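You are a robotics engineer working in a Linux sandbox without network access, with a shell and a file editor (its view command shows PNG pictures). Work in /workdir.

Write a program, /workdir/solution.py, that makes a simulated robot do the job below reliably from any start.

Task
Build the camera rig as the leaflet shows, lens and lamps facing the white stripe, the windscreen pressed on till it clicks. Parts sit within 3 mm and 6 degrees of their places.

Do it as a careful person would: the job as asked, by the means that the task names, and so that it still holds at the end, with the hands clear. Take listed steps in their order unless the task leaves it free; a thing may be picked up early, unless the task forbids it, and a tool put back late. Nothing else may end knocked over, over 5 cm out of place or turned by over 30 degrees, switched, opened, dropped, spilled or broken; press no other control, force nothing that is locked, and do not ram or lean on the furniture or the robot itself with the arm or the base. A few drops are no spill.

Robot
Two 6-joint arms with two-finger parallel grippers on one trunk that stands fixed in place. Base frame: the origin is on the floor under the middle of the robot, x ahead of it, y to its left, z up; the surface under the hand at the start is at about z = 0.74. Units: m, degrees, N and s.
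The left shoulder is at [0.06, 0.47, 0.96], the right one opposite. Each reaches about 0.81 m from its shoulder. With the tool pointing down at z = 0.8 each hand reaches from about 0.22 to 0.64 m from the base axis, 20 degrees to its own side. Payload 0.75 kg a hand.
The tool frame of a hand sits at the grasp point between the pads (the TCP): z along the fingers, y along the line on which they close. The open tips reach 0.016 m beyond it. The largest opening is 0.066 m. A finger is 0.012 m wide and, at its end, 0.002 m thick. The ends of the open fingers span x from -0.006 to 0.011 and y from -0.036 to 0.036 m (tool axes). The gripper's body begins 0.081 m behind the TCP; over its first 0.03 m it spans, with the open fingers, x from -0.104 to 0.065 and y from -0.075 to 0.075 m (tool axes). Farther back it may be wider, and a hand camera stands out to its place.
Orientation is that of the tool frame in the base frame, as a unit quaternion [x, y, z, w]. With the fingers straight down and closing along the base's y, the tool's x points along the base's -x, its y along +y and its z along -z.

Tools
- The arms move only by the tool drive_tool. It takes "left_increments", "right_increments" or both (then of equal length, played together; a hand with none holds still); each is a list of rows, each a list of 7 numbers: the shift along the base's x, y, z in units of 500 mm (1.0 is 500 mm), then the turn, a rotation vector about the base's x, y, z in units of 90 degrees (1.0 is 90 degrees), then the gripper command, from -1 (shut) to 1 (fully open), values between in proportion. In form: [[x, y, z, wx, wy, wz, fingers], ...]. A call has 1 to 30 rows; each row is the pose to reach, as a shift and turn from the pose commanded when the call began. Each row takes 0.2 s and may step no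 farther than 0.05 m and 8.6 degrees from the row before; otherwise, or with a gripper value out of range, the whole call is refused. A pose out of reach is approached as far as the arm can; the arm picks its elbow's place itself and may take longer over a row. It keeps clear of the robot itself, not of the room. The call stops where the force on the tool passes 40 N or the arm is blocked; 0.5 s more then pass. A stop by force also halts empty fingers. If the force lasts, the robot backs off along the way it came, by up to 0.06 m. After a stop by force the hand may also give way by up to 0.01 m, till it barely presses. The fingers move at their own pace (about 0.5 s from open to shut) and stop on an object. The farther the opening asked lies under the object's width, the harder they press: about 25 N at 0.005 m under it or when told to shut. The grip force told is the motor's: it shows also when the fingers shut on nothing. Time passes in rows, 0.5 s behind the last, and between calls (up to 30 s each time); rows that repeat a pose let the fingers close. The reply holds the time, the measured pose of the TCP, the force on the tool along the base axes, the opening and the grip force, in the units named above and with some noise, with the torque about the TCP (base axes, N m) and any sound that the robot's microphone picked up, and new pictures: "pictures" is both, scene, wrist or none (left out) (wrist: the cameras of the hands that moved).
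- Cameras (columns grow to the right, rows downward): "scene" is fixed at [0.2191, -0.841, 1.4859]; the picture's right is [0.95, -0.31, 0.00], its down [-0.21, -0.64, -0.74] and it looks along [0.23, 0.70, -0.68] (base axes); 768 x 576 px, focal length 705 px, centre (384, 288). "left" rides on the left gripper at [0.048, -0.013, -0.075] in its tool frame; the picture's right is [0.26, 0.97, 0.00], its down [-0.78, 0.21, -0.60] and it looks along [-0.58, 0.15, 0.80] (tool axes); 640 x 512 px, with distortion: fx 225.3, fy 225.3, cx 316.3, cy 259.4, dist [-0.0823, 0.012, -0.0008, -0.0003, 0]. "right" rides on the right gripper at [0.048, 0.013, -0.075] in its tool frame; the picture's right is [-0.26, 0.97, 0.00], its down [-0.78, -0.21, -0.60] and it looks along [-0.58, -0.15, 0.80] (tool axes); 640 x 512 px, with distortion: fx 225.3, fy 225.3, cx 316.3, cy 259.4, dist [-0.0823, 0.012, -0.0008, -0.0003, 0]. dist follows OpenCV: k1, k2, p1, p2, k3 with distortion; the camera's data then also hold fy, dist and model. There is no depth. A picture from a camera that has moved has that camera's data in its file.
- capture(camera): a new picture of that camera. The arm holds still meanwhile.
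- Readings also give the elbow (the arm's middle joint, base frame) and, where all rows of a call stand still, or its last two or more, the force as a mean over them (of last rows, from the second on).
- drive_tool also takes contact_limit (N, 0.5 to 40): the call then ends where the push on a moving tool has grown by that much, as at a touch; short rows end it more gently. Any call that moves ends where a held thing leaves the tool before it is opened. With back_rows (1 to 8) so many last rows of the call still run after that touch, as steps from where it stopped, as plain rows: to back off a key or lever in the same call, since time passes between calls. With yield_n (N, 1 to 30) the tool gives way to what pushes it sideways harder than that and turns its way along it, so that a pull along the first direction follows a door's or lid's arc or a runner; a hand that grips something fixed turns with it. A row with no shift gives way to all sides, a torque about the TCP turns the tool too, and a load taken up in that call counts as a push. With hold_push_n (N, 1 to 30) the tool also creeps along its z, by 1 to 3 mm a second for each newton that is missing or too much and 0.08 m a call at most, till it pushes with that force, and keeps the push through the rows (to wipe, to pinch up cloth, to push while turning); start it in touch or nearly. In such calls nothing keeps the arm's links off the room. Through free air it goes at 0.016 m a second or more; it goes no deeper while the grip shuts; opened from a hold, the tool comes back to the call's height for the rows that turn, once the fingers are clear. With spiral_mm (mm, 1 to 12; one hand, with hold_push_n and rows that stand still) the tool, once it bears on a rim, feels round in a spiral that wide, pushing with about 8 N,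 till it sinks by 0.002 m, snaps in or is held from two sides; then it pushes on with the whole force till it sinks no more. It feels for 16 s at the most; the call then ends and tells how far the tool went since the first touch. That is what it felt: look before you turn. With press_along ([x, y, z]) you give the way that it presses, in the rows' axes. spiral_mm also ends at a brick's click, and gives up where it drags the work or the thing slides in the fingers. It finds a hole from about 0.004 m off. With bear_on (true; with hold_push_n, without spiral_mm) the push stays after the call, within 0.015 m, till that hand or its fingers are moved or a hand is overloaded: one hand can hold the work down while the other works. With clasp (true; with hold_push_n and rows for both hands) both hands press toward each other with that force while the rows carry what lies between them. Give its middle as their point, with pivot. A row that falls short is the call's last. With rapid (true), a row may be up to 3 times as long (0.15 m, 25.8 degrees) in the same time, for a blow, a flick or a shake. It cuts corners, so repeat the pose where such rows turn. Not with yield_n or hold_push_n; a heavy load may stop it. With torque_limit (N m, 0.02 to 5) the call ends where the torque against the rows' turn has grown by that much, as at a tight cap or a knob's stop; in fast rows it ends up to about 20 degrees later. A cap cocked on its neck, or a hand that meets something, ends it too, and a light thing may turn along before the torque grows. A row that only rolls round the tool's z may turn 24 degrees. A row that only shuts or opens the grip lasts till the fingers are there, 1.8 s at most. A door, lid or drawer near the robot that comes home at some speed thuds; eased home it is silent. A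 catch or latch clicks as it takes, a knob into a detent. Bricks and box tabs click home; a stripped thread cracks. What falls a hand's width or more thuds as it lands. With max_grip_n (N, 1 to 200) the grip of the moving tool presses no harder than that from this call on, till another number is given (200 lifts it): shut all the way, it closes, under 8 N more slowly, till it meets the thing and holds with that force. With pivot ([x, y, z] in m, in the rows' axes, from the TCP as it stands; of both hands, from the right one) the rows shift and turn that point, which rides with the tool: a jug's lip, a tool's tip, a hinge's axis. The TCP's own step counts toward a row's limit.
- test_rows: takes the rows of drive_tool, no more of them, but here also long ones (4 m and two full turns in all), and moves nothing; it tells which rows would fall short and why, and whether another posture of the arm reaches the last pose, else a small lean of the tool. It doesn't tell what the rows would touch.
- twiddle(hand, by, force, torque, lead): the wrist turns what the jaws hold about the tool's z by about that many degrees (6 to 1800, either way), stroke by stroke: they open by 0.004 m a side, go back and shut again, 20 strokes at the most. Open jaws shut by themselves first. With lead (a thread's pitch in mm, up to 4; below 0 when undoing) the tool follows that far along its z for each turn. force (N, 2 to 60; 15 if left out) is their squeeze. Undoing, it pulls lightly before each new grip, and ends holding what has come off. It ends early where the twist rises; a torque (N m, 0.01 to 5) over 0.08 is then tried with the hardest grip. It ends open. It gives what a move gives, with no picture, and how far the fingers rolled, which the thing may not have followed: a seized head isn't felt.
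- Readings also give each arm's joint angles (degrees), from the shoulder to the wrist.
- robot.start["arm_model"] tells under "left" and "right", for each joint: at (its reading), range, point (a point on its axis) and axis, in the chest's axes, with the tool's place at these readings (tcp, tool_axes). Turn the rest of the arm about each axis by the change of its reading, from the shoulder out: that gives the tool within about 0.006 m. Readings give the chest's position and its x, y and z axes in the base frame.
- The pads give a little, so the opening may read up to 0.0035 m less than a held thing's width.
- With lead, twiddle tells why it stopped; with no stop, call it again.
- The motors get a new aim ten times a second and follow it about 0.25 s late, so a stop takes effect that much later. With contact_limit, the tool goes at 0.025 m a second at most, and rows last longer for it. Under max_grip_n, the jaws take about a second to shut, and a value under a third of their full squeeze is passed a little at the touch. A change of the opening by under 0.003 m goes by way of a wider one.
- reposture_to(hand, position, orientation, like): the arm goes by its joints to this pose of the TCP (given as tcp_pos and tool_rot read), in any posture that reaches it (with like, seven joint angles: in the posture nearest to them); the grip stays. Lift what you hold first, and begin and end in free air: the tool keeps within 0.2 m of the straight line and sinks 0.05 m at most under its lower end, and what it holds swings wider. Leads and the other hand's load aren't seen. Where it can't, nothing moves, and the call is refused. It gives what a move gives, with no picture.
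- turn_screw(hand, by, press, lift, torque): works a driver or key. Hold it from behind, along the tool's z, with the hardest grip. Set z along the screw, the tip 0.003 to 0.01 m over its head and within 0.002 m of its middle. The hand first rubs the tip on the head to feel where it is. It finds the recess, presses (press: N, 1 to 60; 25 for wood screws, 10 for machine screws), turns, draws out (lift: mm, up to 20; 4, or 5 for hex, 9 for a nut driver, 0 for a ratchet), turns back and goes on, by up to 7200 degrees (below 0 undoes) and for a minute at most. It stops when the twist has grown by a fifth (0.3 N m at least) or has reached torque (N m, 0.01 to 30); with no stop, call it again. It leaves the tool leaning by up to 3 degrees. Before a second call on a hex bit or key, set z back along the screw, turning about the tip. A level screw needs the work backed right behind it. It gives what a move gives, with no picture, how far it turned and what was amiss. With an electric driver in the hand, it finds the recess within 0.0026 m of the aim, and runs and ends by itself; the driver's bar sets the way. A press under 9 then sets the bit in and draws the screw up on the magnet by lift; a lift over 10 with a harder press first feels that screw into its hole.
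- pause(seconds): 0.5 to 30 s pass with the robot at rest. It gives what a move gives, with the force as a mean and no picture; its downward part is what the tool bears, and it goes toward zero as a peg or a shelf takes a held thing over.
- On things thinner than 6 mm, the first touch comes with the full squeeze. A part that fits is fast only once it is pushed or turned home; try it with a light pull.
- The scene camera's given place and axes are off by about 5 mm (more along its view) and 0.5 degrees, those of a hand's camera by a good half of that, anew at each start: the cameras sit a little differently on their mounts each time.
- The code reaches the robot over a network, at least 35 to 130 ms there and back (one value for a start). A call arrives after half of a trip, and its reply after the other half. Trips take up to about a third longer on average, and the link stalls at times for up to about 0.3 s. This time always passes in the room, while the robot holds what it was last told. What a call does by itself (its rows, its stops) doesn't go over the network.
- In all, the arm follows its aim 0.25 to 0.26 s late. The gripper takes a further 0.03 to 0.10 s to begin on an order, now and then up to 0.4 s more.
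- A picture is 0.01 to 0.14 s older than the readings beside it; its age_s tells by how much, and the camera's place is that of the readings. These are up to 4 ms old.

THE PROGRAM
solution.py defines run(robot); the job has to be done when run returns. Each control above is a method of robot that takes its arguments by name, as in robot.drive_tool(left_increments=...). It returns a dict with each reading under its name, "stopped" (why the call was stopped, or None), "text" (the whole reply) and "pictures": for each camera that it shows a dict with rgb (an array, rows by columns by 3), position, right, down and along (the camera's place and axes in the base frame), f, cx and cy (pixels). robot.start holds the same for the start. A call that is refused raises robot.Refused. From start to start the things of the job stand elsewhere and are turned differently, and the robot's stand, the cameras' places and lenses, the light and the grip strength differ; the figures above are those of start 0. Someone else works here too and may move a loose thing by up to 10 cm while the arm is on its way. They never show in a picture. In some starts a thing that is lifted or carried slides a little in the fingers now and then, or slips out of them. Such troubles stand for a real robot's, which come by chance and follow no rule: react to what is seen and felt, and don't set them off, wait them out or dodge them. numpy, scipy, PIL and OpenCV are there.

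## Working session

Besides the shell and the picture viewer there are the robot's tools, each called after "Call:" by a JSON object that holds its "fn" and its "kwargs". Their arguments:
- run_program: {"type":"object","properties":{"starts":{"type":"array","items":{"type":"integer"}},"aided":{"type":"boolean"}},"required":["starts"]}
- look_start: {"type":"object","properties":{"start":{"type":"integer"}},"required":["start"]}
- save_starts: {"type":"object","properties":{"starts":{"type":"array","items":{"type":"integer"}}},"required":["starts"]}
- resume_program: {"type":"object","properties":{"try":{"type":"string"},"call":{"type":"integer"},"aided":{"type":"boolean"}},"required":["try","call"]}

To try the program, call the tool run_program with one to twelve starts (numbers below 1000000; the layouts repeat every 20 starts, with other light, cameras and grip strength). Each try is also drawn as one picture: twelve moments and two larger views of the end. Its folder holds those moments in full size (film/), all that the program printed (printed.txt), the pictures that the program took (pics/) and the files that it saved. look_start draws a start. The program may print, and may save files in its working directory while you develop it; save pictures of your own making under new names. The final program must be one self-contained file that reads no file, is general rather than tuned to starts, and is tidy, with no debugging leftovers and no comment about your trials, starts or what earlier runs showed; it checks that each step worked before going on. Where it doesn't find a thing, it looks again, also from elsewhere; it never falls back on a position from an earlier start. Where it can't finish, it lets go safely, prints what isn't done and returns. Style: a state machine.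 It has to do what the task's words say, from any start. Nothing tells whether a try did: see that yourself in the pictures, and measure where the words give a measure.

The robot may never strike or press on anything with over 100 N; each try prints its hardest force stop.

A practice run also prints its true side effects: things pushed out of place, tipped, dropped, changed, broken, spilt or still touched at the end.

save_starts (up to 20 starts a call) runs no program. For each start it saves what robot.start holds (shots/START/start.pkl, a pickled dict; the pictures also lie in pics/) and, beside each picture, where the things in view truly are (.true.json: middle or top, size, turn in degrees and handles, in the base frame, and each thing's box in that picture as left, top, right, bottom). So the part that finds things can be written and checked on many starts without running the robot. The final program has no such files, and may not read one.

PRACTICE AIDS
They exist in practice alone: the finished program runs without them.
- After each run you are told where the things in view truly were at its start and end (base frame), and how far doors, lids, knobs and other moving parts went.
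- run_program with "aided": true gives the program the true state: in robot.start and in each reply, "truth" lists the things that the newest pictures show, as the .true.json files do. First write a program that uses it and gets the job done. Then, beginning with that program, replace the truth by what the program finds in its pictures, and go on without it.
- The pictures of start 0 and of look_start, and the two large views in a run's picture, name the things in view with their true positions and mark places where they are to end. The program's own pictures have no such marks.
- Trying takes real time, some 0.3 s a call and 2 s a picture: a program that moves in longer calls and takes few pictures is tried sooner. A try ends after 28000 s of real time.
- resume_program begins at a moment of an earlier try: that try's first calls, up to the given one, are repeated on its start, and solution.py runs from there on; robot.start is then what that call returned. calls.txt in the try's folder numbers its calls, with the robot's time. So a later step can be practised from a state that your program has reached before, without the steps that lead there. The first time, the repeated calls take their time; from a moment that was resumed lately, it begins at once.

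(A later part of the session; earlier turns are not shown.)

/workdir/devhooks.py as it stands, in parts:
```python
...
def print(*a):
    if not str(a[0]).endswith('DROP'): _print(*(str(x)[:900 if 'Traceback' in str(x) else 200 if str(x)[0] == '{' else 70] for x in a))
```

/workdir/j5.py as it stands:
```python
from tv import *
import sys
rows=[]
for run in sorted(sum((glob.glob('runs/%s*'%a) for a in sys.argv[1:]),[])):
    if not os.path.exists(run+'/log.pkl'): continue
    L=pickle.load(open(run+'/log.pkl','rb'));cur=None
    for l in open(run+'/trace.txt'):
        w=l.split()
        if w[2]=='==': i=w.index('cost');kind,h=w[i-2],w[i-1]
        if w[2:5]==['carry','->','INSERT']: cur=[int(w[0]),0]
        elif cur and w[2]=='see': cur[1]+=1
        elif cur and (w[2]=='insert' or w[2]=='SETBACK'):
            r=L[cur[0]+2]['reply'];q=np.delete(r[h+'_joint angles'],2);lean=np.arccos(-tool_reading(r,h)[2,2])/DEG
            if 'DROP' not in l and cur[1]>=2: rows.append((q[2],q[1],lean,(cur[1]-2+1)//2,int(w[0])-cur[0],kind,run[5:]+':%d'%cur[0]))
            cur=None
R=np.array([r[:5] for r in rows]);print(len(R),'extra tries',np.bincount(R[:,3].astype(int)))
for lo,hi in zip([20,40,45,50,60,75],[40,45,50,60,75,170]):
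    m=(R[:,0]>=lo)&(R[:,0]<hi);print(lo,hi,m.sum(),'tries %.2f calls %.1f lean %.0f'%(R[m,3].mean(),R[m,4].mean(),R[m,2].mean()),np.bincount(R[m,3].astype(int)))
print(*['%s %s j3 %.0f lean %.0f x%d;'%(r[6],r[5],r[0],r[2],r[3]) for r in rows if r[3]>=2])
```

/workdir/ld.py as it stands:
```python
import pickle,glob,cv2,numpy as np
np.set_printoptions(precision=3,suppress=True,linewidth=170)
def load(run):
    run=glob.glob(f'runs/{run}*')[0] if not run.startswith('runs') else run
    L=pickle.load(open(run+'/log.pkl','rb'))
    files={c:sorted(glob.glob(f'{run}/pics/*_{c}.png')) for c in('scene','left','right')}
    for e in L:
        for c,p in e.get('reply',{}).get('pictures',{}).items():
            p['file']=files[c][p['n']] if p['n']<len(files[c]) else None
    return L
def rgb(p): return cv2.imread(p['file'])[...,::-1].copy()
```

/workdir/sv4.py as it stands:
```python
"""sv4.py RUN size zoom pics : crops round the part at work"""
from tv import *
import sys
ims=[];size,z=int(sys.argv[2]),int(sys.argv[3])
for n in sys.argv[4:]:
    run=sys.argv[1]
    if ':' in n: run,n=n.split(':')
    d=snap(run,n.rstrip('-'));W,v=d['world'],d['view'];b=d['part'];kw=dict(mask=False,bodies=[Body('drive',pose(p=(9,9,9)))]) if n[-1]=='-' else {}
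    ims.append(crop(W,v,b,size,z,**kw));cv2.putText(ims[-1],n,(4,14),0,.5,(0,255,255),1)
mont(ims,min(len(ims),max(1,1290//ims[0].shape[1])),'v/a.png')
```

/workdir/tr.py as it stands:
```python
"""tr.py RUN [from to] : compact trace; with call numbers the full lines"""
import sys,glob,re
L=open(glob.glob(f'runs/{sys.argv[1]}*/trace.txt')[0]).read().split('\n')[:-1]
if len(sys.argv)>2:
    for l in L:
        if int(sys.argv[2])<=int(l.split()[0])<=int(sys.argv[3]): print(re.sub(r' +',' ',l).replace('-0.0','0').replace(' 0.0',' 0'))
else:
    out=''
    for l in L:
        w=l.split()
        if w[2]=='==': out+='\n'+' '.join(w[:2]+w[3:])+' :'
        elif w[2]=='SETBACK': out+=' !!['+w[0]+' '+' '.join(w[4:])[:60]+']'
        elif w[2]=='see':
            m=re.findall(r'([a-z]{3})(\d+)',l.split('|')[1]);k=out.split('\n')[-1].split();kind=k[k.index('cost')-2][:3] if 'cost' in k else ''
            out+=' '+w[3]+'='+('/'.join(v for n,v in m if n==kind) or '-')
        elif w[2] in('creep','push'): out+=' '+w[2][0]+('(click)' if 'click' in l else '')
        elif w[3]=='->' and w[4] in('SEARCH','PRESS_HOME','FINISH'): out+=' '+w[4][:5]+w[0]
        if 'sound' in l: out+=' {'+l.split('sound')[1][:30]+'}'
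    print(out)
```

View /workdir/v/a.png

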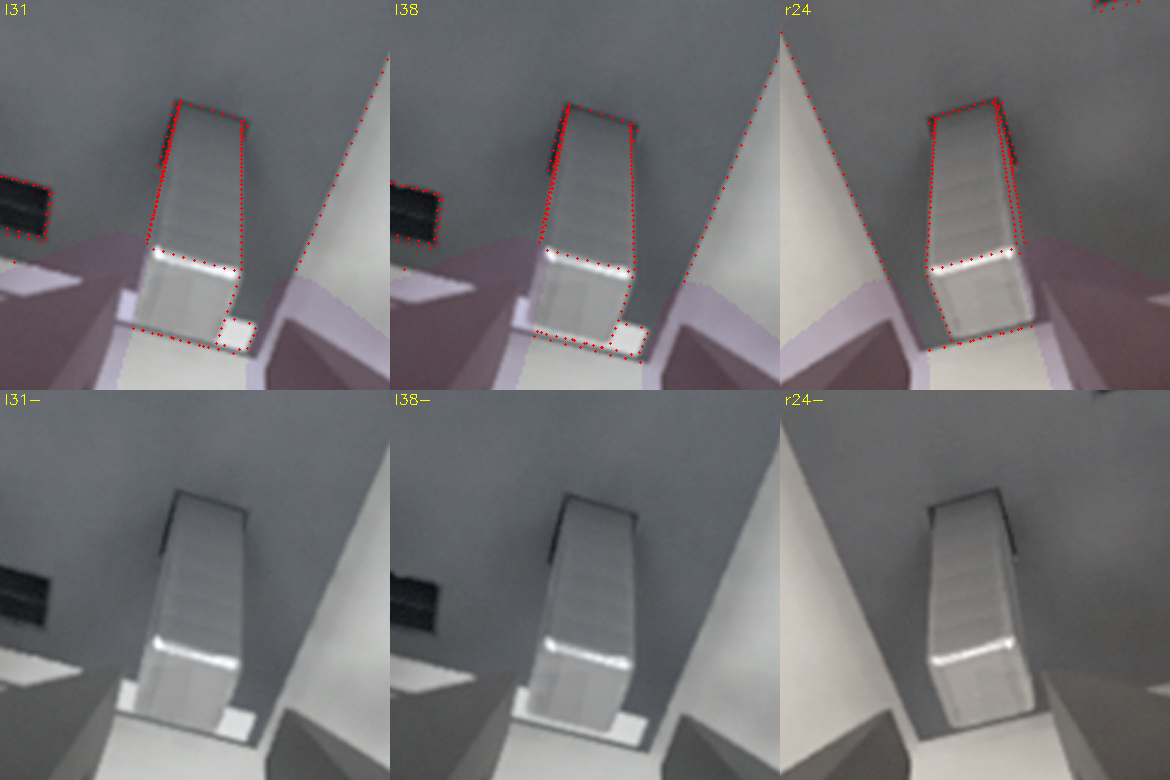

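```bash
cd /workdir && export OMP_NUM_THREADS=1 OPENBLAS_NUM_THREADS=1; python tr.py 018_start133 93 142 2>/dev/null | cut -c1-130 | grep -v -- '->' ; echo; python tr.py 018_start121 95 124 2>/dev/null | cut -c1-130| grep -v -- '->'; (python rp.py 018_start133 142 >/dev/null 2>&1 &  python rp.py 018_start121 125 >/dev/null 2>&1; wait)
```

```text
93 241 creep 2 tool 0.7 -0.4 -0.7 0.4 0.2 0.1 | F 0.9 -0.8 1.6 w 29.6
94 242 grip 2 tool 0.3 -0.3 -0.4 0.3 0 0.3 | F 0.8 0.4 4.0 w 15.1
95 244 travel 6 inhand -0.3 0 0.4 0 0 0 | F 0 0 -4.2 w 15.1
95 244 see l28 inhand -0.6 0.6 -1.9 -1.2 -1.4 -0.2 | bas77 pol76
96 248 travel 13 miss 0.2 0.4 42.5 -0.3 -0.5 -0.3 | F -0.4 -0.1 1.7 w 15.1
96 248 see l29 miss -0.2 0.6 42.3 -0.2 -0.3 -0.5 | bas79 pol81
97 250 travel 3 miss 1.3 -1.7 26.0 0 -0.1 0.3 | F 0.6 -0.3 0.9 w 15.1
97 250 see l30 miss 1.3 -0.8 28.1 0.6 -0.2 0.4 | bas81 pol83
98 251 creep 2 miss 0.3 0.2 20.0 0.3 0.5 0.3 | F 2.3 -0.2 0.6 w 15.1
98 251 see l31 miss -0.1 -0.4 17.8 0 0.7 0.2 | bas85 pol87
99 253 creep 2 miss -1.2 -0.1 15.0 0 0.8 -0.1 | F -3.4 3.1 10.1 w 15.1
100 254 push 1 miss -1.2 -0.2 15.0 0 0.8 -0.1 | F 1.4 -2.1 8.1 w 15.1
101 255 push 1 miss -0.9 0.2 15.1 0.1 0.7 0 | F -1.6 0.7 -1.6 w 15.1
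101 255 see l32 miss -0.8 1.4 15.2 0.9 0.3 0.2 | bas85 pol85
102 257 travel 3 miss -1.1 0.9 18.2 0.2 0.4 -0.1 | F 6.1 -4.4 -2.1 w 15.1
102 257 see l33 miss -1.0 2.3 18.4 0.8 -0.2 0 | bas84 pol86
103 258 creep 1 miss -0.5 0.2 18.6 0 -0.3 0 | F 5.7 -4.2 -3.0 w 15.1
104 259 creep 3 miss -1.7 -3.1 17.2 -1.1 -0.2 -0.1 | F -1.8 1.1 9.4 w 15.1
105 260 push 1 miss -0.2 -1.4 17.6 -0.7 -0.5 0 | F -0.6 0.3 3.9 w 15.1
106 261 push 1 miss 0.6 -0.1 17.5 -0.4 -0.7 0 | F 0 -0.5 0 w 15.1
106 261 see l34 miss 0.5 -1.3 19.8 -1.1 -0.7 0.4 | bas82 pol87
107 262 travel 2 miss 0.8 -0.9 21.1 -0.3 0.1 0.3 | F -3.6 2.4 -0.8 w 15.1
107 262 see l35 miss 1.0 -0.4 22.5 -1.1 0.1 0.5 | bas80 pol91
108 264 creep 2 miss 1.2 -0.6 22.0 -0.5 -0.4 0.2 | F -4.2 3.2 0.5 w 15.1
109 265 creep 2 miss -1.0 1.2 19.8 0 0.1 -0.3 | F 0.2 0.1 2.8 w 15.1
110 266 creep 1 miss -1.0 1.2 19.7 0 0.1 0.2 | F -1.6 1.0 3.9 w 15.1
111 267 creep 2 miss -1.4 -2.2 18.8 -0.5 0.4 0 | F -4.1 2.9 16.9 w 15.1
112 268 push 2 miss 0.7 -0.2 11.4 0.2 0 0.2 | F 3.3 -1.6 -3.2 w 15.1
113 269 slide 1 miss 0.7 -0.2 11.3 0.1 -0.3 0.2 | F 1.8 -0.8 -0.8 w 15.0
114 270 push 1 miss 0.7 0 11.3 0.1 -0.2 0.4 | F 1.8 -0.4 -1.2 w 15.0
115 271 push 1 miss 0.9 0.1 11.6 0.1 -0.3 0.3 | F -1.5 1.7 -2.8 w 15.0
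115 271 see l36 miss 0.3 0.4 15.2 -0.9 -0.2 0.5 | bas84 pol88
115 271 SETBACK insert the part has slid in the fingers
116 272 push 1 miss 0.2 0.3 15.4 -0.9 -0.2 0.5 | F -1.5 1.3 -2.9 w 15.0
117 273 travel 4 miss 0.3 0.3 40.4 -0.9 -0.4 0.2 | F 1.4 -0.5 -3.7 w 15.0
118 275 travel 3 miss -0.8 -0.3 44.2 -0.2 0.3 0.1 | F -3.3 1.9 -0.4 w 15.0
118 275 see l37 miss -1.1 2.0 43.9 1.4 0.1 0 | bas78 pol65
119 277 travel 4 miss -1.7 -0.4 26.4 -0.1 0.1 -0.4 | F 0.5 -0.1 1.2 w 15.0
119 277 see l38 miss -1.9 -0.9 23.8 0 0.4 -0.4 | bas83 pol92
120 278 creep 1 miss -0.3 -1.2 22.0 -0.2 0.1 0.2 | F 0.5 -0.6 5.1 w 15.0
120 278 see l39 miss -0.3 -1.3 22.2 -0.4 0.1 0.3 | bas83 pol92
121 279 creep 1 miss -0.3 -1.4 22.0 -0.4 0.1 -0.1 | F -1.3 0.3 8.0 w 15.0
122 280 creep 1 miss -0.3 -1.2 21.9 -0.3 0 -0.1 | F -2.7 2.0 9.4 w 15.0
123 281 creep 1 miss -1.0 -1.3 21.8 -0.3 0 0 | F -3.9 3.1 14.2 w 15.0
124 282 creep 2 miss -3.0 -7.6 20.3 -1.6 0.7 0.1 | F -1.3 2.1 22.3 w 15.1
125 284 push 3 miss -2.4 -7.4 20.7 -1.5 0.6 0.2 | F 1.7 -0.3 6.3 w 15.1
126 284 push 1 miss -1.8 -6.7 20.7 -1.3 0.4 0.6 | F -1.0 0.7 -0.4 w 15.1
126 284 see l40 miss -1.0 -1.7 20.7 4.1 0.3 0.3 | bas82 pol80
126 284 SETBACK insert the part has slid in the fingers
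127 286 push 1 miss -1.2 -2.0 20.9 4.0 0.3 0.3 | F 2.7 -1.3 -0.2 w 15.1
128 287 travel 4 miss 0.4 -0.4 42.2 4.4 0 0.8 | F 0.1 -0.1 -4.5 w 15.1
129 289 travel 3 miss -1.1 -0.8 42.5 0.1 0.1 -0.3 | F 5.4 -3.8 -2.7 w 15.1
129 289 see l41 miss -0.5 -1.1 40.3 3.5 0.4 -0.4 | bas79 pol76
130 290 travel 3 miss 0.2 1.4 25.7 0 0.1 0.1 | F 4.7 -3.6 -2.4 w 15.1
130 290 see l42 miss 0.2 1.1 25.1 0.3 0.3 -0.3 | bas79 pol79
131 292 creep 2 miss 1.5 -0.5 21.4 -0.3 -0.2 0.1 | F -0.1 0.8 0.2 w 15.1
131 292 see l43 miss 1.6 -0.5 21.3 -0.1 -0.1 -0.3 | bas80 pol79
132 293 creep 1 miss 0.7 -0.1 19.8 -0.2 -0.1 -0.1 | F 0 1.3 0.6 w 15.1
133 294 creep 2 miss -1.8 -1.4 15.5 -0.4 0.4 -0.1 | F -4.7 3.6 10.8 w 15.1
134 295 push 1 miss -0.4 0.6 15.1 0 0.1 0.2 | F -0.1 -0.1 -0.2 w 15.1
135 296 push 1 miss -0.4 0.4 15.3 0 0.1 0.1 | F 0.9 -0.8 -0.4 w 15.1
135 296 see l44 miss -0.2 1.9 15.5 1.2 -0.4 0.1 | bas78 pol83
136 298 travel 3 miss 0.3 -1.3 21.4 0 -0.3 0.4 | F 5.3 -3.7 -1.8 w 15.1
136 298 see l45 miss 0.4 -1.8 21.1 0 -0.2 0.2 | bas79 pol85
137 299 creep 1 miss 0.7 -0.2 19.4 -0.5 0.1 -0.1 | F 4.5 -3.8 -2.5 w 15.1
138 300 creep 3 miss -0.7 0.6 9.9 -0.3 0.4 -0.4 | F 1.0 0 1.1 w 15.1
139 302 slide 2 miss -0.5 0.7 1.2 -0.1 0.5 -0.2 | F -1.4 2.0 3.3 w 15.1
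140 302 push 1 miss -0.6 0.6 1.2 -0.1 0.6 -0.1 | F -0.8 -1.3 2.6 w 15.1
141 304 grip 2 seat 0 0 0.6 0 0 0 | F 3.1 -4.1 -1.7 w 24.3
142 305 travel 5 seat 0 0 0.6 0 0 0 | F 4.3 -3.3 -2.7 w 24.3
142 305 see l46 seat -0.2 0.2 0.1 -0.6 0.2 -0.2 | bas80 pol92
142 305 == left lamp lamp left cost 3.5 seats lean 50>50 w 36

95 253 grip 2 tool -0.5 1.2 0.6 -0.1 -0.3 -0.1 | F 1.3 -1.2 2.6 w 15.0
96 255 travel 6 inhand 0.8 0 -0.7 0 0.3 0 | F 0.2 -0.1 -3.3 w 15.0
96 255 see l18 inhand -0.1 -0.4 -1.2 -0.2 -1.5 0.2 | bas79 pol69
97 258 travel 9 miss -2.8 0.6 41.6 0 0.1 0 | F -6.6 5.2 -1.3 w 15.0
97 258 see l19 miss -2.9 0.4 41.6 -0.2 0.1 -0.2 | bas79 pol75
98 261 travel 4 miss 0.6 -1.1 27.1 -0.1 0.1 0 | F 0.5 -1.2 1.3 w 15.0
98 261 see l20 miss 0.4 -0.8 27.4 0 0 0 | bas81 pol86
99 262 creep 2 miss 0.9 -0.2 21.1 0.1 0 -0.1 | F -0.8 0.8 1.8 w 15.0
99 262 see l21 miss 0.9 -0.1 21.1 0.2 -0.1 0 | bas82 pol88
100 263 creep 1 miss 1.8 1.1 16.4 0.6 -0.3 0.2 | F -6.0 4.9 -0.7 w 15.0
101 264 creep 1 miss -0.4 1.3 15.6 0.7 0.1 0.2 | F -2.1 2.2 0.1 w 15.0
102 265 creep 1 miss -0.5 -0.5 15.6 0.5 0.4 0.1 | F 0.4 -0.5 0.3 w 15.0
103 266 creep 2 miss -2.2 -1.7 15.1 0.1 0.8 -0.4 | F 0.9 -1.1 11.7 w 14.9
104 267 push 1 miss -2.0 -1.7 15.1 0 0.7 -0.4 | F 0.6 -1.7 4.9 w 14.9
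105 268 push 1 miss -1.2 -1.5 15.1 0.1 0.5 -0.3 | F -1.1 -0.1 -1.9 w 14.9
105 268 see l22 miss -0.9 -0.3 15.7 1.1 0.3 -0.2 | bas83 pol89
106 269 travel 3 miss -0.1 1.8 16.6 0.3 -0.2 -0.3 | F 8.5 -4.7 -3.1 w 14.9
106 269 see l23 miss -0.1 1.2 16.5 0.2 -0.3 -0.1 | bas84 pol89
107 270 creep 1 miss 0.5 -0.9 16.9 -0.3 -0.2 0.4 | F 7.2 -6.0 -3.6 w 14.9
108 271 creep 2 miss 0.9 -0.5 17.0 -0.2 -0.4 0 | F -2.4 1.3 1.2 w 14.9
109 272 creep 1 miss 0 1.4 16.7 -0.1 -0.5 -0.2 | F -4.9 3.7 0 w 14.9
110 273 creep 2 miss -1.7 -0.8 15.6 -0.8 -0.3 0 | F -0.4 0.5 8.8 w 14.9
111 274 push 1 miss -0.4 0.4 13.0 -0.6 -0.4 0.1 | F 5.0 -3.5 -0.7 w 14.9
112 275 slide 2 miss -0.5 0.2 12.3 -0.6 -0.4 0.1 | F -3.4 2.6 1.3 w 14.9
113 276 push 1 miss -0.4 0.3 10.0 -0.8 -0.3 0 | F 4.6 -4.5 -0.6 w 14.9
114 277 slide 2 miss -1.0 -0.2 6.8 -0.9 -0.1 0.2 | F -0.7 0.4 1.6 w 14.9
115 278 push 1 miss -0.5 0.2 6.6 -0.8 -0.2 0.3 | F 1.4 -0.1 -0.3 w 14.9
116 278 slide 2 miss -0.9 -0.2 5.4 -0.8 -0.1 0.3 | F -0.2 0 1.2 w 14.9
117 279 push 1 miss -0.4 0.2 5.1 -0.8 -0.2 0.3 | F 0.4 -0.5 -0.5 w 14.9
118 280 slide 2 miss -0.5 0.3 3.0 -0.7 -0.2 0.3 | F -2.6 2.0 0.4 w 14.9
119 281 push 1 miss -0.4 0.3 2.5 -0.7 -0.2 0.3 | F 5.2 -3.7 0.1 w 14.9
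120 282 slide 1 miss -0.4 0.5 2.4 -0.7 -0.2 0.2 | F 0.8 -1.1 -0.1 w 14.9
121 283 push 1 miss -0.4 0.5 2.4 -0.7 -0.2 0.2 | F 5.7 -3.9 0.5 w 14.9
122 283 push 1 miss -0.3 0.5 2.4 -0.7 -0.2 0.2 | F 1.8 -2.5 -2.2 w 14.9
123 284 grip 2 seat 0 0 1.2 0 0 0 | F 2.8 -1.1 -0.7 w 24.1
124 286 travel 6 seat 0 0 1.2 0 0 0 | F 1.0 -1.6 -1.3 w 24.1
124 286 see l24 seat 0.1 0.3 4.5 -1.9 -0.3 0.5 | bas77 pol81
124 286 SETBACK check the part isn't in its place
124 286 == right pole pole left cost 0.4 seats lean 20>20 w 16
```

```bash
cd /workdir && export OMP_NUM_THREADS=1 OPENBLAS_NUM_THREADS=1; cat > j7.py <<'E'
"""j7.py RUNS... : per kind, what the look after lifting changes in the hand, and the seat offsets seen after letting go"""
import sys,glob,collections,numpy as np
A=collections.defaultdict(list);B=collections.defaultdict(list)
for pre in sys.argv[1:]:
  for f in glob.glob(f'runs/{pre}*/trace.txt'):
    L=[l.split() for l in open(f)];kind=None
    for i,w in enumerate(L):
        if w[2]=='==': kind=w[w.index('cost')-2];seats='seats' in w
        if w[2]=='see' and len(w)>10 and w[4]=='seat' and L[i-2][2]=='grip': B[kind].append(list(map(float,w[5:11])))
        if w[2]=='see' and len(w)>10 and w[4]=='inhand' and L[i-2][2]=='grip' and L[i-1][4]=='inhand': A[kind].append(np.array(w[5:11],float)-np.array(L[i-1][5:11],float))
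np.set_printoptions(precision=1,suppress=True,linewidth=200)
for k in B:
    a,b=np.array(A[k]),np.array(B[k]);print('%-11s'%k,len(a),'lift',np.median(a,0),'sd',a.std(0),'| seat',np.median(b,0),'sd',b.std(0),'max z',np.abs(b[:,2]).max())
E
python j7.py 014 015 017 018; python j5.py 014 015 017 018 2>&1 | tail -20; cat dims.py; sed -n '/^def build_shapes/,/^STOCK/p;/^def make/,/^STOCK/p' src/b_shapes.py | head -5; sed -n 195,266p src/b_shapes.py
```

```text
riser       28 lift [-0.4  0.   0.2  0.2 -0.3  0. ] sd [0.6 0.2 0.6 0.7 0.9 0.4] | seat [-0.1 -0.2 -0.3  0.2 -0.1  0.2] sd [0.6 0.4 0.7 0.7 0.6 0.5] max z 1.7
remote      15 lift [ 0.4  0.5  0.4 -0.6  1.3  0.4] sd [0.5 0.7 1.4 0.9 1.  0.8] | seat [-0.3  0.1  1.6  0.1  0.2  0.3] sd [0.3 0.9 0.7 0.8 0.2 0.8] max z 3.3
camera      34 lift [-0.2  0.1  0.1  0.   0.   0. ] sd [0.5 0.4 0.3 0.3 0.2 0.5] | seat [ 0.   0.6  0.2  0.5 -0.2  0. ] sd [0.4 0.5 0.5 0.6 0.2 0.4] max z 0.8
drive       15 lift [-0.6 -0.1 -0.4  0.6 -0.4  0. ] sd [0.4 0.3 0.8 1.2 1.1 1.6] | seat [ 0.  -0.1  0.6  0.  -0.2  0.1] sd [0.5 1.1 0.7 1.7 1.  0.6] max z 2.6
battery     38 lift [-0.1  0.  -0.1  0.   0.4 -0.1] sd [0.4 0.3 0.5 0.4 0.3 0.4] | seat [ 0.  -0.1  1.4 -0.1  0.1  0.1] sd [1.1 1.3 1.  1.  0.6 0.4] max z 3.6
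holder      12 lift [-0.2  0.   0.3  0.2  0.4  0.1] sd [0.4 0.1 0.3 0.3 0.2 0.3] | seat [ 0.2 -0.5  0.5 -0.5 -0.2 -0.1] sd [0.5 0.4 0.2 0.5 0.3 0.6] max z 1.0
microphone  12 lift [-0.2  0.1  0.2  0.1  0.7 -0. ] sd [0.6 0.3 1.2 0.5 0.6 0.5] | seat [ 0.5  0.8 -1.6 -1.8  1.3  0. ] sd [1.  0.8 1.6 2.2 2.  0. ] max z 5.0
windscreen  13 lift [-0.2  0.  -0.2  0.5  0.   0.5] sd [0.5 0.1 0.2 0.4 0.4 0.5] | seat [ 0.2 -0.8  0.6  0.   0.1  0. ] sd [0.7 0.9 0.6 0.8 0.5 0. ] max z 1.9
pole        48 lift [-0.5  0.  -0.3 -0.2 -0.4 -0.1] sd [0.5 0.5 1.1 0.7 1.1 0.7] | seat [0.1 0.1 0.9 0.6 0.  0.2] sd [0.2 0.5 1.6 0.9 0.4 0.6] max z 5.6
lamp        98 lift [-0.1  0.   0.1  0.   0.   0. ] sd [0.6 0.4 0.4 0.7 0.4 0.9] | seat [0.  0.2 1.  0.1 0.  0. ] sd [0.5 0.3 0.6 0.4 0.4 0.3] max z 2.0
filter      22 lift [-0.5 -0.1  0.4  0.2 -0.1  0.1] sd [0.6 0.4 1.2 0.4 0.6 0.4] | seat [ 0.1  0.3  1.1  1.1 -0.2 -0.1] sd [0.7 0.8 0.9 1.  0.7 0.4] max z 4.1
269 extra tries [241  17   6   2   1   1   1]
20 40 11 tries 0.55 calls 9.4 lean 26 [10  0  0  0  0  0  1]
40 45 18 tries 0.00 calls 4.6 lean 28 [18]
45 50 38 tries 0.26 calls 6.8 lean 22 [32  3  2  1]
50 60 83 tries 0.17 calls 6.3 lean 20 [74  7  1  0  0  1]
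60 75 78 tries 0.13 calls 6.5 lean 13 [72  4  1  0  1]
75 170 41 tries 0.24 calls 5.9 lean 20 [35  3  2  1]
014_start40:213 pole j3 54 lean 19 x2; 014_start41:43 remote j3 53 lean 29 x5; 015_start42:153 windscreen j3 48 lean 28 x2; 017_start109:83 drive j3 39 lean 40 x6; 017_start109:158 battery j3 46 lean 22 x3; 017_start119:297 filter j3 46 lean 10 x2; 018_start125:107 pole j3 96 lean 10 x2; 018_start127:135 pole j3 65 lean 11 x2; 018_start128:65 camera j3 76 lean 3 x2; 018_start131:104 pole j3 65 lean 7 x4; 018_start133:96 pole j3 83 lean 11 x3;
"""dims.py KIND RUN[,RUN] [maxdist] : fits the dims of a kind jointly over the snapshots"""
from tv import *
import sys
class D(dict):
    __getattr__=dict.__getitem__
def make(kind,d):
    S=Shape()
    if kind=='camera':
        S.box(118,d.d,0,66,'dark',d.r).tube(upright(ring(d.lr,-d.d/2,d.lx,d.lz)),upright(ring(d.lr,d.ly,d.lx,d.lz)),'dark',(0,d.lo))
        return S.pocket(d.bw,d.bd,36,66,d.bx,d.by,d.c).pocket(d.hw,d.hd,52,66,d.hx,d.hy,d.c).pocket(d.dw,d.dd,44,66,d.dx,d.dy,d.c)
    if kind=='base':
        S.box(340,d.d,0,22,'dark',d.r).decal(rect(d.sw,d.sd,22.1,0,d.sy),'white')
        S.pocket(d.rw,d.rd,14,22,d.rx,d.ry,d.c_).pocket(d.mw,d.md,8,22,d.mx,d.my,d.c_)
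        return S.pocket(d.pw,d.pw,4,22,d.p1,d.py,d.c_).pocket(d.pw,d.pw,4,22,d.p2,d.py,d.c_)
    if kind=='lamp':
        S.box(80,d.d,d.h,74,'dark',d.r).box(d.nw,d.nd,0,d.h,'dark',0,0,d.ny).pocket(d.bw,d.bd,40,74,d.bx,d.by,d.c).pocket(d.sw,d.sd,24,74,0,d.sy,d.c2)
        return S.outline(upright(rect(d.ww,d.wh,-d.d/2-.05,0,d.wz)))
    if kind=='riser': return S.box(50,d.d,0,d.h,'red',d.r).box(d.tw,d.td,d.h-d.r2,36,'pale',d.r2)
    if kind=='holder':
        S.box(28,28,d.h,34,'grey',d.r).box(d.tw,d.tw,0,d.h+d.r2,'grey',d.r2);return S.outline(ring(d.b,d.rz)).solid(np.r_[ring(10.4,18),ring(11.4,34)],-1)
    if kind=='battery': return S.box(d.w,d.d,0,48,'blue',d.r).decal(rect(d.lw,d.ld,48.05),'white')
    if kind=='drive': return S.box(d.w,d.d,0,44,'orange',d.r)
    if kind=='pole': return S.box(d.w,d.w,0,85,'pale',d.r)
    if kind=='remote':
        S.box(d.w,d.d,0,56,'white',d.r)
        for y in (-d.by,d.by): S.outline(upright(ring(d.b,y,0,d.bz,12)))
        return S
    if kind=='filter': return S.box(68,d.t,0,d.h,'amber',d.r).box(d.tw,d.td,d.h,70,'amber',d.r2)
    if kind=='microphone': return S.tube(ring(d.r,0),ring(d.r,d.h),'pale',(d.a,0)).tube(ring(d.rc,d.h),ring(d.rc,d.t),"dark",(0,d.b))
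    if kind=='windscreen': return S.tube(ring(18,0),ring(18,d.h),'green',(d.a,0)).tube(ring(18,d.h),ring(d.r,d.t),'green')
INIT=dict(camera=dict(d=42,r=.7,lr=24,lx=0,lz=35,ly=-51,lo=1,bw=33.8,bd=15.8,bx=36,by=0,c=1,hw=18.8,hd=18.8,hx=-3,hy=0,dw=22.8,dd=10.8,dx=-40,dy=0),
 base=dict(d=120,r=.7,sw=330,sd=10,sy=-52,rw=50.8,rd=38.8,rx=0,ry=0,c_=1,mw=28.8,md=14.8,mx=85,my=-30.5,pw=16.8,p1=-135,p2=135,py=0),
 lamp=dict(d=36,r=.4,h=18,nw=31.4,nd=31.4,ny=0,bw=33.8,bd=15.8,bx=0,by=5,c=1,c2=1,sw=68.8,sd=3.8,sy=-11.5,ww=60,wh=36,wz=49),
 riser=dict(d=38,h=26,tw=30,td=18,r=.4,r2=.4),holder=dict(h=13,tw=18,b=10.4,rz=33,r=.4,r2=1),battery=dict(w=33,d=15,r=1.3,lw=24.3,ld=8.2),drive=dict(w=22,d=10,r=1.3),
 remote=dict(w=28,d=14,r=2.4,by=7.1,b=6.8,bz=41),pole=dict(w=16,r=1.2),filter=dict(t=3,h=54,tw=29.5,td=6,r=.2,r2=1),microphone=dict(r=10.2,rc=10.2,h=44.5,a=0.3,b=4.2,t=64),windscreen=dict(h=33,r=11,t=40,a=.5))
kind=sys.argv[1];d=D(INIT[kind]);maxd=float(sys.argv[3]) if len(sys.argv)>3 else .2
obs=[]
for run in (os.listdir('/tmp/snap') if sys.argv[2]=='all' else sys.argv[2].split(',')):
    for f in sorted(glob.glob(f'/tmp/snap/{run}/[lr][0-9]*.pkl')):
        s=snap(run,os.path.basename(f)[:-4]);W,v=s['world'],s['view']
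        for b in W.of_kind(kind):
            if v.shares.get(b,0)>.45 and norm(b.middle()-v.camera.place()[:3,3])<maxd and b.place()[2,2]>.8: obs.append([W,v,b,inv(v.camera.place())@b.place()])
obs=obs[::max(1,len(obs)//60)];print(kind,len(obs),'views',end=' ');keys=[k for k in d if k[-1]!='_']
for it in range(5):
    S=make(kind,d);Sk=[make(kind,D(d,**{k:d[k]+.01})) for k in keys];H=np.eye(len(keys))/3**2;g=np.array([INIT[kind][k]-d[k] for k in keys])/3**2;loc=[];rs=[]
    for o in obs:
        W,v,b,T=o;eye=inv(T)[:3,3];E,tr=S.edges_from(eye);al=E[:,1]-E[:,0]
        n=np.ceil(norm(al)/norm(E.mean(1)-eye)*v.f/3).astype(int).clip(1,70);wh=np.repeat(np.arange(len(E)),n);t=((np.arange(len(wh))-np.repeat(np.cumsum(n)-n,n)+.5)/n[wh])[:,None]
        pts=lambda E:E[wh,0]*(1-t)+E[wh,1]*t
        P=pts(E);keep=~S.hides(eye,P)&v.sees(apply(T,P))&(norm(np.cross(unit(al)[wh],unit(P-eye)))>.2)
        if keep.sum()<12: loc.append(None);continue
        keep&=~W.hidden(v.camera.place()[:3,3],apply(v.camera.place()@T,P),[b])
        if keep.sum()<12: loc.append(None);continue
        Pc=apply(T,P[keep]);O=Outline(Pc,unit(al)[wh][keep]@T[:3,:3].T,(tr/(1+n/10))[wh][keep],T[:3,3]);uv,nm,J=O.flow(v);J=(nm[:,None]@J)[:,0]
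        off,con=v.match(uv,nm,3 if it<2 else 1.5);w=O.weights*((con-1.5)/5).clip(0,1)/(1+(off/(1.5 if it<2 else .7))**2)**2/.45**2
        K=np.array([(J[:,:3]*((pts(s.edges_from(eye)[0])-P)[keep]@T[:3,:3].T)).sum(1)/.01 for s in Sk]).T
        A=np.linalg.inv(J.T*w@J+np.diag(spread(1.0,1.0)**-2));B=J.T*w@K;bb=J.T*w@off
        H+=K.T*w@K-B.T@A@B;g+=K.T*w@off-B.T@A@bb;loc.append((A,B,bb));rs.append(np.average(off**2,weights=w+1e-9))
    x=np.linalg.solve(H,g)
    for k,e in zip(keys,x): d[k]+=e
    for o,l in zip(obs,loc):
        if l: o[3]=nudge(o[3],l[0]@(l[2]-l[1]@x))
print('rms %.2f'%np.sqrt(np.mean(rs)),' '.join('%s=%.2f(%.2f)'%(k,d[k],s) for k,s in zip(keys,np.sqrt(np.diag(np.linalg.inv(H))))))
def make_shapes():
    base = Shape().box(340, 119.5, 0, 22, "dark", 0.7).decal(rect(331, 10.3, 22.1, 0, -52), "white")
    base.pocket(51, 39, 14, 22).pocket(28.8, 14.8, 8, 22, 85, -30)
    base.pocket(16.5, 16.5, 6, 22, -135).pocket(16.5, 16.5, 6, 22, 135)

    "orange": ((-9, 0), (0.75, 9), (-0.05, 9)), "wood": ((-1.3, 0.1), (0.25, 0.75), (0, 0.13)),
    "glass": ((-1.25, 0), (0.08, 0.55), (0, 0.2))}
TONES = tuple(TONE_RANGES)


def rack(side):
    shape = Shape().box(170, 130, 0, 18, "wood")
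    shape.pocket(19, 19, 6, 18, 50 * side, 40, 0).pocket(70, 5, 6, 18, -40 * side, 40, 0)
    if side > 0:
        shape.outline(ring(11, 18, 60, -30.5))
        return shape.pocket(35, 17.5, 6, 18, 5, -30.5, 0).pocket(35, 17.5, 6, 18, -55, -30.5, 0)
    shape.pocket(24, 12, 6, 18, -58.5, -30.5, 0)
    return shape.pocket(30, 17, 6, 18, 0, -30.5, 0).pocket(35, 17, 6, 18, 58, -30.5, 0)


def on_leaflet(points):
    """A flat outline laid on the leaning leaflet."""
    return points @ rot_x(60.3 * DEG).T - [0, 96, 0]


def make_shapes():
    base = Shape().box(340, 119.5, 0, 22, "dark", 0.7).decal(rect(331, 10.3, 22.1, 0, -52), "white")
    base.pocket(51, 39, 14, 22).pocket(28.8, 14.8, 8, 22, 85, -30)
    base.pocket(16.5, 16.5, 6, 22, -135).pocket(16.5, 16.5, 6, 22, 135)

    camera = Shape().box(118, 41.6, 0, 66, "dark", 0.4)
    camera.tube(upright(ring(24.5, -20.8, 0, 35)), upright(ring(24.5, -50.9, 0, 35)), "dark", (0, 2.6))
    camera.boxes[1:] = [np.array([[-a, -51, 35 - b], [a, -21, 35 + b]]) * MM
                        for a, b in ((25, 11), (22.5, 18), (18, 22.5), (11, 25))]
    camera.pocket(33.8, 15.8, 36, 66, 36).pocket(18.8, 18.8, 56, 66, -3).pocket(22.8, 10.8, 44, 66, -40)

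    lamp = Shape().box(80, 36, 18, 74, "dark", 1.0).box(31, 30.6, 0, 18.7, "dark")
    lamp.pocket(33.8, 15.8, 44, 74, 0, 5).pocket(68.8, 3.8, 26, 74, 0, -11.5)
    window = upright(rect(59, 35, -18.05, 0, 49.7))
    lamp.outline(window).patch(window, "glass", 1.0)

    holder = Shape(4).box(28, 28, 13, 34, "grey", 0.2).box(18, 18, 0, 14, "grey", 1.4)
    holder.outline(ring(10.4, 33)).solid(np.r_[ring(10.4, 17), ring(11.4, 34)], -1).patch(rect(18, 18, 34), None, 2.0)

    remote = Shape(2).box(27.4, 12.8, 0, 56, "white", 1.9)
    for y in (-7.3, 7.3):
        remote.outline(upright(ring(6.8, y, 0, 42, 12))).patch(upright(rect(14, 14, y, 0, 42)), None, 2.0)
        remote.patch(upright(rect(9, 9, y, 0, 42)), "red")

    battery = Shape(2).box(33, 15, 0, 48, "blue", 2.0).decal(rect(24.3, 8.2, 47.8), "white", 0.45)
    battery.lettering = np.array(list(itertools.product(np.linspace(-11, 11, 12), (-6.72, 6.72), (36, 38.5, 41)))) * MM

    sheet, drawing = on_leaflet(rect(420, 300, 0, 0, 154.5)), on_leaflet(rect(143, 50, 0, 118.5, 48))
    leaflet = Shape().outline(sheet).outline(drawing).solid(on_leaflet(np.r_[rect(410, 290, 0, 0, 154.5),
                                                                             rect(410, 290, -2, 0, 154.5)]))
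    leaflet.boxes = [np.array([[-210, z * 0.57 - 96, z], [210, 96, z + 22]]) * MM for z in range(0, 265, 22)]
    plan = Shape().outline(drawing).patch(drawing, "dark").patch(on_leaflet(rect(143, 8, 0, 118.5, 16)), "white")
    plan.patch(on_leaflet(rect(143, 8, 0, 118.5, 80)), "white").boxes.append(drawing[::2] * MM)

    return {
        "leaflet": leaflet, "plan": plan, "base": base, "left rack": rack(1), "right rack": rack(-1),
        "camera": camera, "lamp": lamp, "holder": holder, "remote": remote, "battery": battery,
        "riser": Shape(2).box(50, 38, 0, 26.3, "red", 1.2).patch(rect(30, 18, 26), None, 2.0)
                         .box(29.6, 17.7, 26, 36, "pale"),
        "drive": Shape(2).box(21.8, 9.4, 0, 44, "orange", 0.6),
        "microphone": Shape(0).tube(ring(10.2, 0), ring(10.2, 44.6), "pale")
                              .tube(ring(10.2, 44.6), ring(10.2, 64), "dark", (0, 4.2)),
        "windscreen": Shape(0).tube(ring(18, 0), ring(18, 33), "green").tube(ring(18, 33), ring(11, 40), "green"),
        "pole": Shape(4).box(15.5, 15.5, 0, 85, "pale", 0.3),
        "filter": Shape(2).box(68, 3, 0, 54, "amber").box(29.5, 5.7, 54, 70, "amber", 0.4),
    }


SHAPES = make_shapes()

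# What stands in the racks: kind and the place of its foot.
RACK_STOCK = {"left rack": (("pole", (50, 40, 6)), ("filter", (-40, 40, 6))),
```

```bash
cd /workdir && export OMP_NUM_THREADS=1 OPENBLAS_NUM_THREADS=1; ls /tmp/snap; for r in 018_start125 018_start122 018_start133 018_start121; do python dims.py pole $r 0.2; done; python sv4.py 018_start133 170 3 l31 l35 l31- l35-
```

```text
016_start45
016_start46
016_start48
016_start53
016_start59
017_start104
017_start109
018_start121
018_start122
018_start125
018_start133
pole 32 views rms 0.24 w=15.36(0.13) r=0.01(0.24)
pole 23 views rms 0.26 w=15.15(0.23) r=-0.34(0.44)
pole 28 views rms 0.24 w=15.52(0.06) r=-0.06(0.08)
pole 24 views rms 0.22 w=15.50(0.10) r=0.26(0.19)
```

View /workdir/v/a.png

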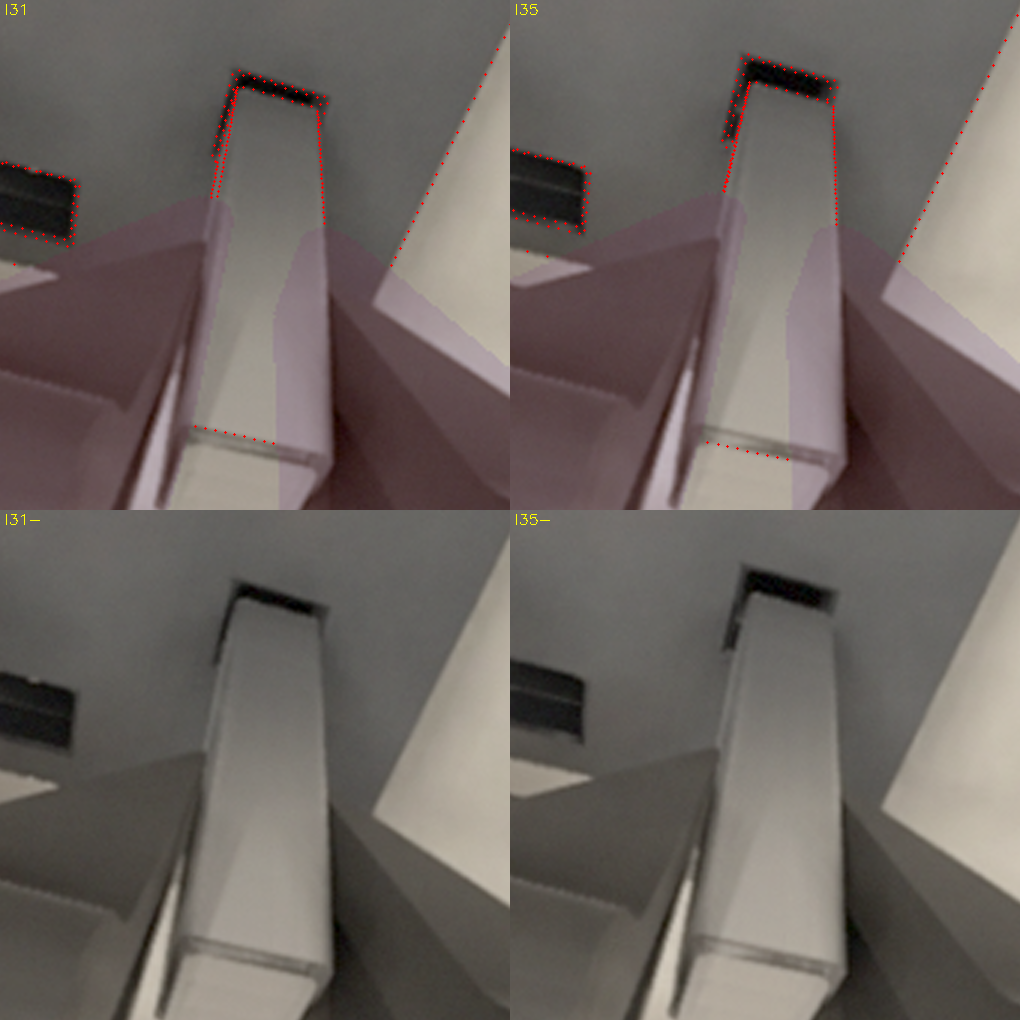

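```bash
cd /workdir && export OMP_NUM_THREADS=1 OPENBLAS_NUM_THREADS=1; cat j6.py; for r in 018_start128 018_start137 018_start130; do echo "## $r"; python tr.py $r 2>/dev/null | grep lamp | cut -c1-330; done; python j6.py 2>&1 | tail -40
```

```text
from tv import *
import sys
# true grasp of lamps from truth; and in-hand jumps of all parts
for run in sorted(sum((glob.glob('runs/%s*'%a) for a in sys.argv[1:]),[])):
    if not os.path.exists(run+'/log.pkl'): continue
    L=pickle.load(open(run+'/log.pkl','rb'));T=open(run+'/trace.txt').read().split('\n')[:-1];out=[];jumps=[]
    for j,l in enumerate(T):
        w=l.split()
        if w[2]=='==': i=w.index('cost');kind,h=w[i-2],w[i-1];shut=False
        if w[2:5]==['approach','->','GRASP'] and kind=='lamp':
            n=int(w[0]);tool=tool_reading(L[n+1]['reply'],h);tr=[t for k in(n-1,n-2,n-3) for t in L[k]['reply'].get('truth',[]) if t['name']=='panel lamp']
            t=min(tr,key=lambda t:norm(np.array(t['centre'])-tool[:3,3]),default=None)
            if t is None or t['tilt']>5: continue
            p=apply(inv(tpose(t)[1])@tool,PAD)*1e3
            slip=any('left the tool' in x for x in T[j:j+8])
            out.append('%s(x%.0f z%.0f lean%.0f F%.0f)'%('SLIP' if slip else '',p[0],p[2],np.arccos(-tool[2,2])/DEG,L[n+1]['reply'][h+'_finger_force']))
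        if w[2]=='see' and w[4] in('inhand','miss') and T[j-1].split()[4]==w[4]:
            d=np.array(w[5:11],float)-np.array(T[j-1].split()[5:11],float)
            if norm(d[:3])>4.5 or norm(d[3:])>6: jumps.append('%s@%s:%.0fmm/%.0f'%(kind[:3],w[0],norm(d[:3]),norm(d[3:])))
    print(run[5:],*out,'|',*jumps)
## 018_start128
19 75 riser lamp right cost 11.3 stop lean 50>50 w 36 : r11=77 r12=80 c c r13=77 r14=75 p p r15=77
135 299 left lamp lamp left cost 0.1 seats lean 10>10 w 36 : l35=84 l36=80 c !![141 the part has slipped out] SEARC142 l38=- l39=-
144 325 left lamp lamp left cost 0.2 seats lean 11>10 w 36 : l40=84 l41=80 c c c l42=77 !![152 DROP] SEARC153 l43=- l44=-
155 354 left lamp lamp left cost 0.1 seats lean 10>10 w 36 : l45=84 l46=79 c c l47=77 l48=76 l49=77 c l50=78 c PRESS166 p l51=73
170 386 right lamp lamp right cost 1.8 seats lean 40>41 w 36 : r26=70 r27=78 c r28=80 !![177 DROP] SEARC178 r29=- l52=-
181 415 right lamp lamp right cost 13.6 stop lean 52>40 w 56 : r30=82 r31=80 c r32=86 !![188 stopped in row 7 (right hand): the held thing left the tool;] SEARC189 r33=- l53=-
192 448 right lamp lamp right cost 8.9 stop lean 29>30 w 36 : r34=74 r35=62 c r36=67 r37=67 p p r38=76
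204 478 right lamp lamp right cost 1.8 seats lean 40>50 w 36 : r39=69 r40=88 c c r41=91 r42=89 r43=83 c r44=81 c PRESS215 p r45=65 FINIS222
## 018_start137
86 257 left lamp lamp right cost 3.0 seats lean 50>50 w 36 : r23=84 r24=80 c r25=76 !![92 DROP] SEARC93 r26=- r27=- r28=- r29=- SEARC99 r30=- r31=- r32=- SEARC102 r33=-
103 316 left lamp lamp right cost 5.0 stop lean 20>20 w 36 : r34=84 r35=85 c c c r36=86 r37=87 p p r38=84
116 345 left lamp lamp left cost 0.2 seats lean 10>10 w 36 : l27=80 l28=78 c l29=75 l30=76 l31=76 c l32=76 c p PRESS128 p l33=72
132 378 right lamp lamp right cost 13.9 stop lean 20>70 w 56 : r39=84 r40=75 c r41=70 !![140 DROP] SEARC141 r42=- r43=- r44=15 l34=12 SEARC148 r45=-
150 437 right lamp lamp right cost 7.9 stop lean 39>50 w 36 : r46=81 r47=83 c r48=87 !![156 stopped in row 8 (right hand): the held thing left the tool;] SEARC157 r49=- r50=-
159 465 right lamp lamp right cost 8.0 stop lean 40>50 w 36 : r51=87 r52=81 c r53=75 r54=49 !![166 the part has slid in the fingers] p r55=57 p p r56=19 SEARC174 l35=- l36=-
179 521 right lamp lamp right cost 6.1 stop lean 30>60 w 36 : r57=79 r58=79 c r59=81 r60=81 p p r61=84
192 558 right lamp lamp right cost 0.2 seats lean 10>10 w 36 : r62=81 r63=84 c r64=82 r65=78 r66=77 c r67=79 c c c c PRESS205 p r68=83 FINIS209
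## 018_start130
18 70 riser lamp left cost 12.8 stop lean 40>40 w 45 : l11=80 l12=77 c c l13=79 l14=86 p p l15=76
106 320 left lamp lamp left cost 1.0 seats lean 30>30 w 36 : l40=84 l41=84 c l42=82 !![113 DROP] SEARC114 l43=- l44=- l45=-
118 358 right lamp lamp right cost 9.0 stop lean 30>30 w 36 : r20=79 r21=77 c c r22=79 !![126 DROP] SEARC127 r23=- r24=-
129 386 right lamp lamp right cost 8.1 stop lean 30>30 w 36 : r25=73 r26=74 c r27=79 r28=77 p p r29=78
140 413 right lamp lamp right cost 1.6 seats lean 40>40 w 36 : r30=83 r31=79 c r32=87 r33=80 !![147 the part has slid in the fingers] p r34=77 r35=78 c r36=78 c c p PRESS155 p r37=72 l46=- FINIS164
```

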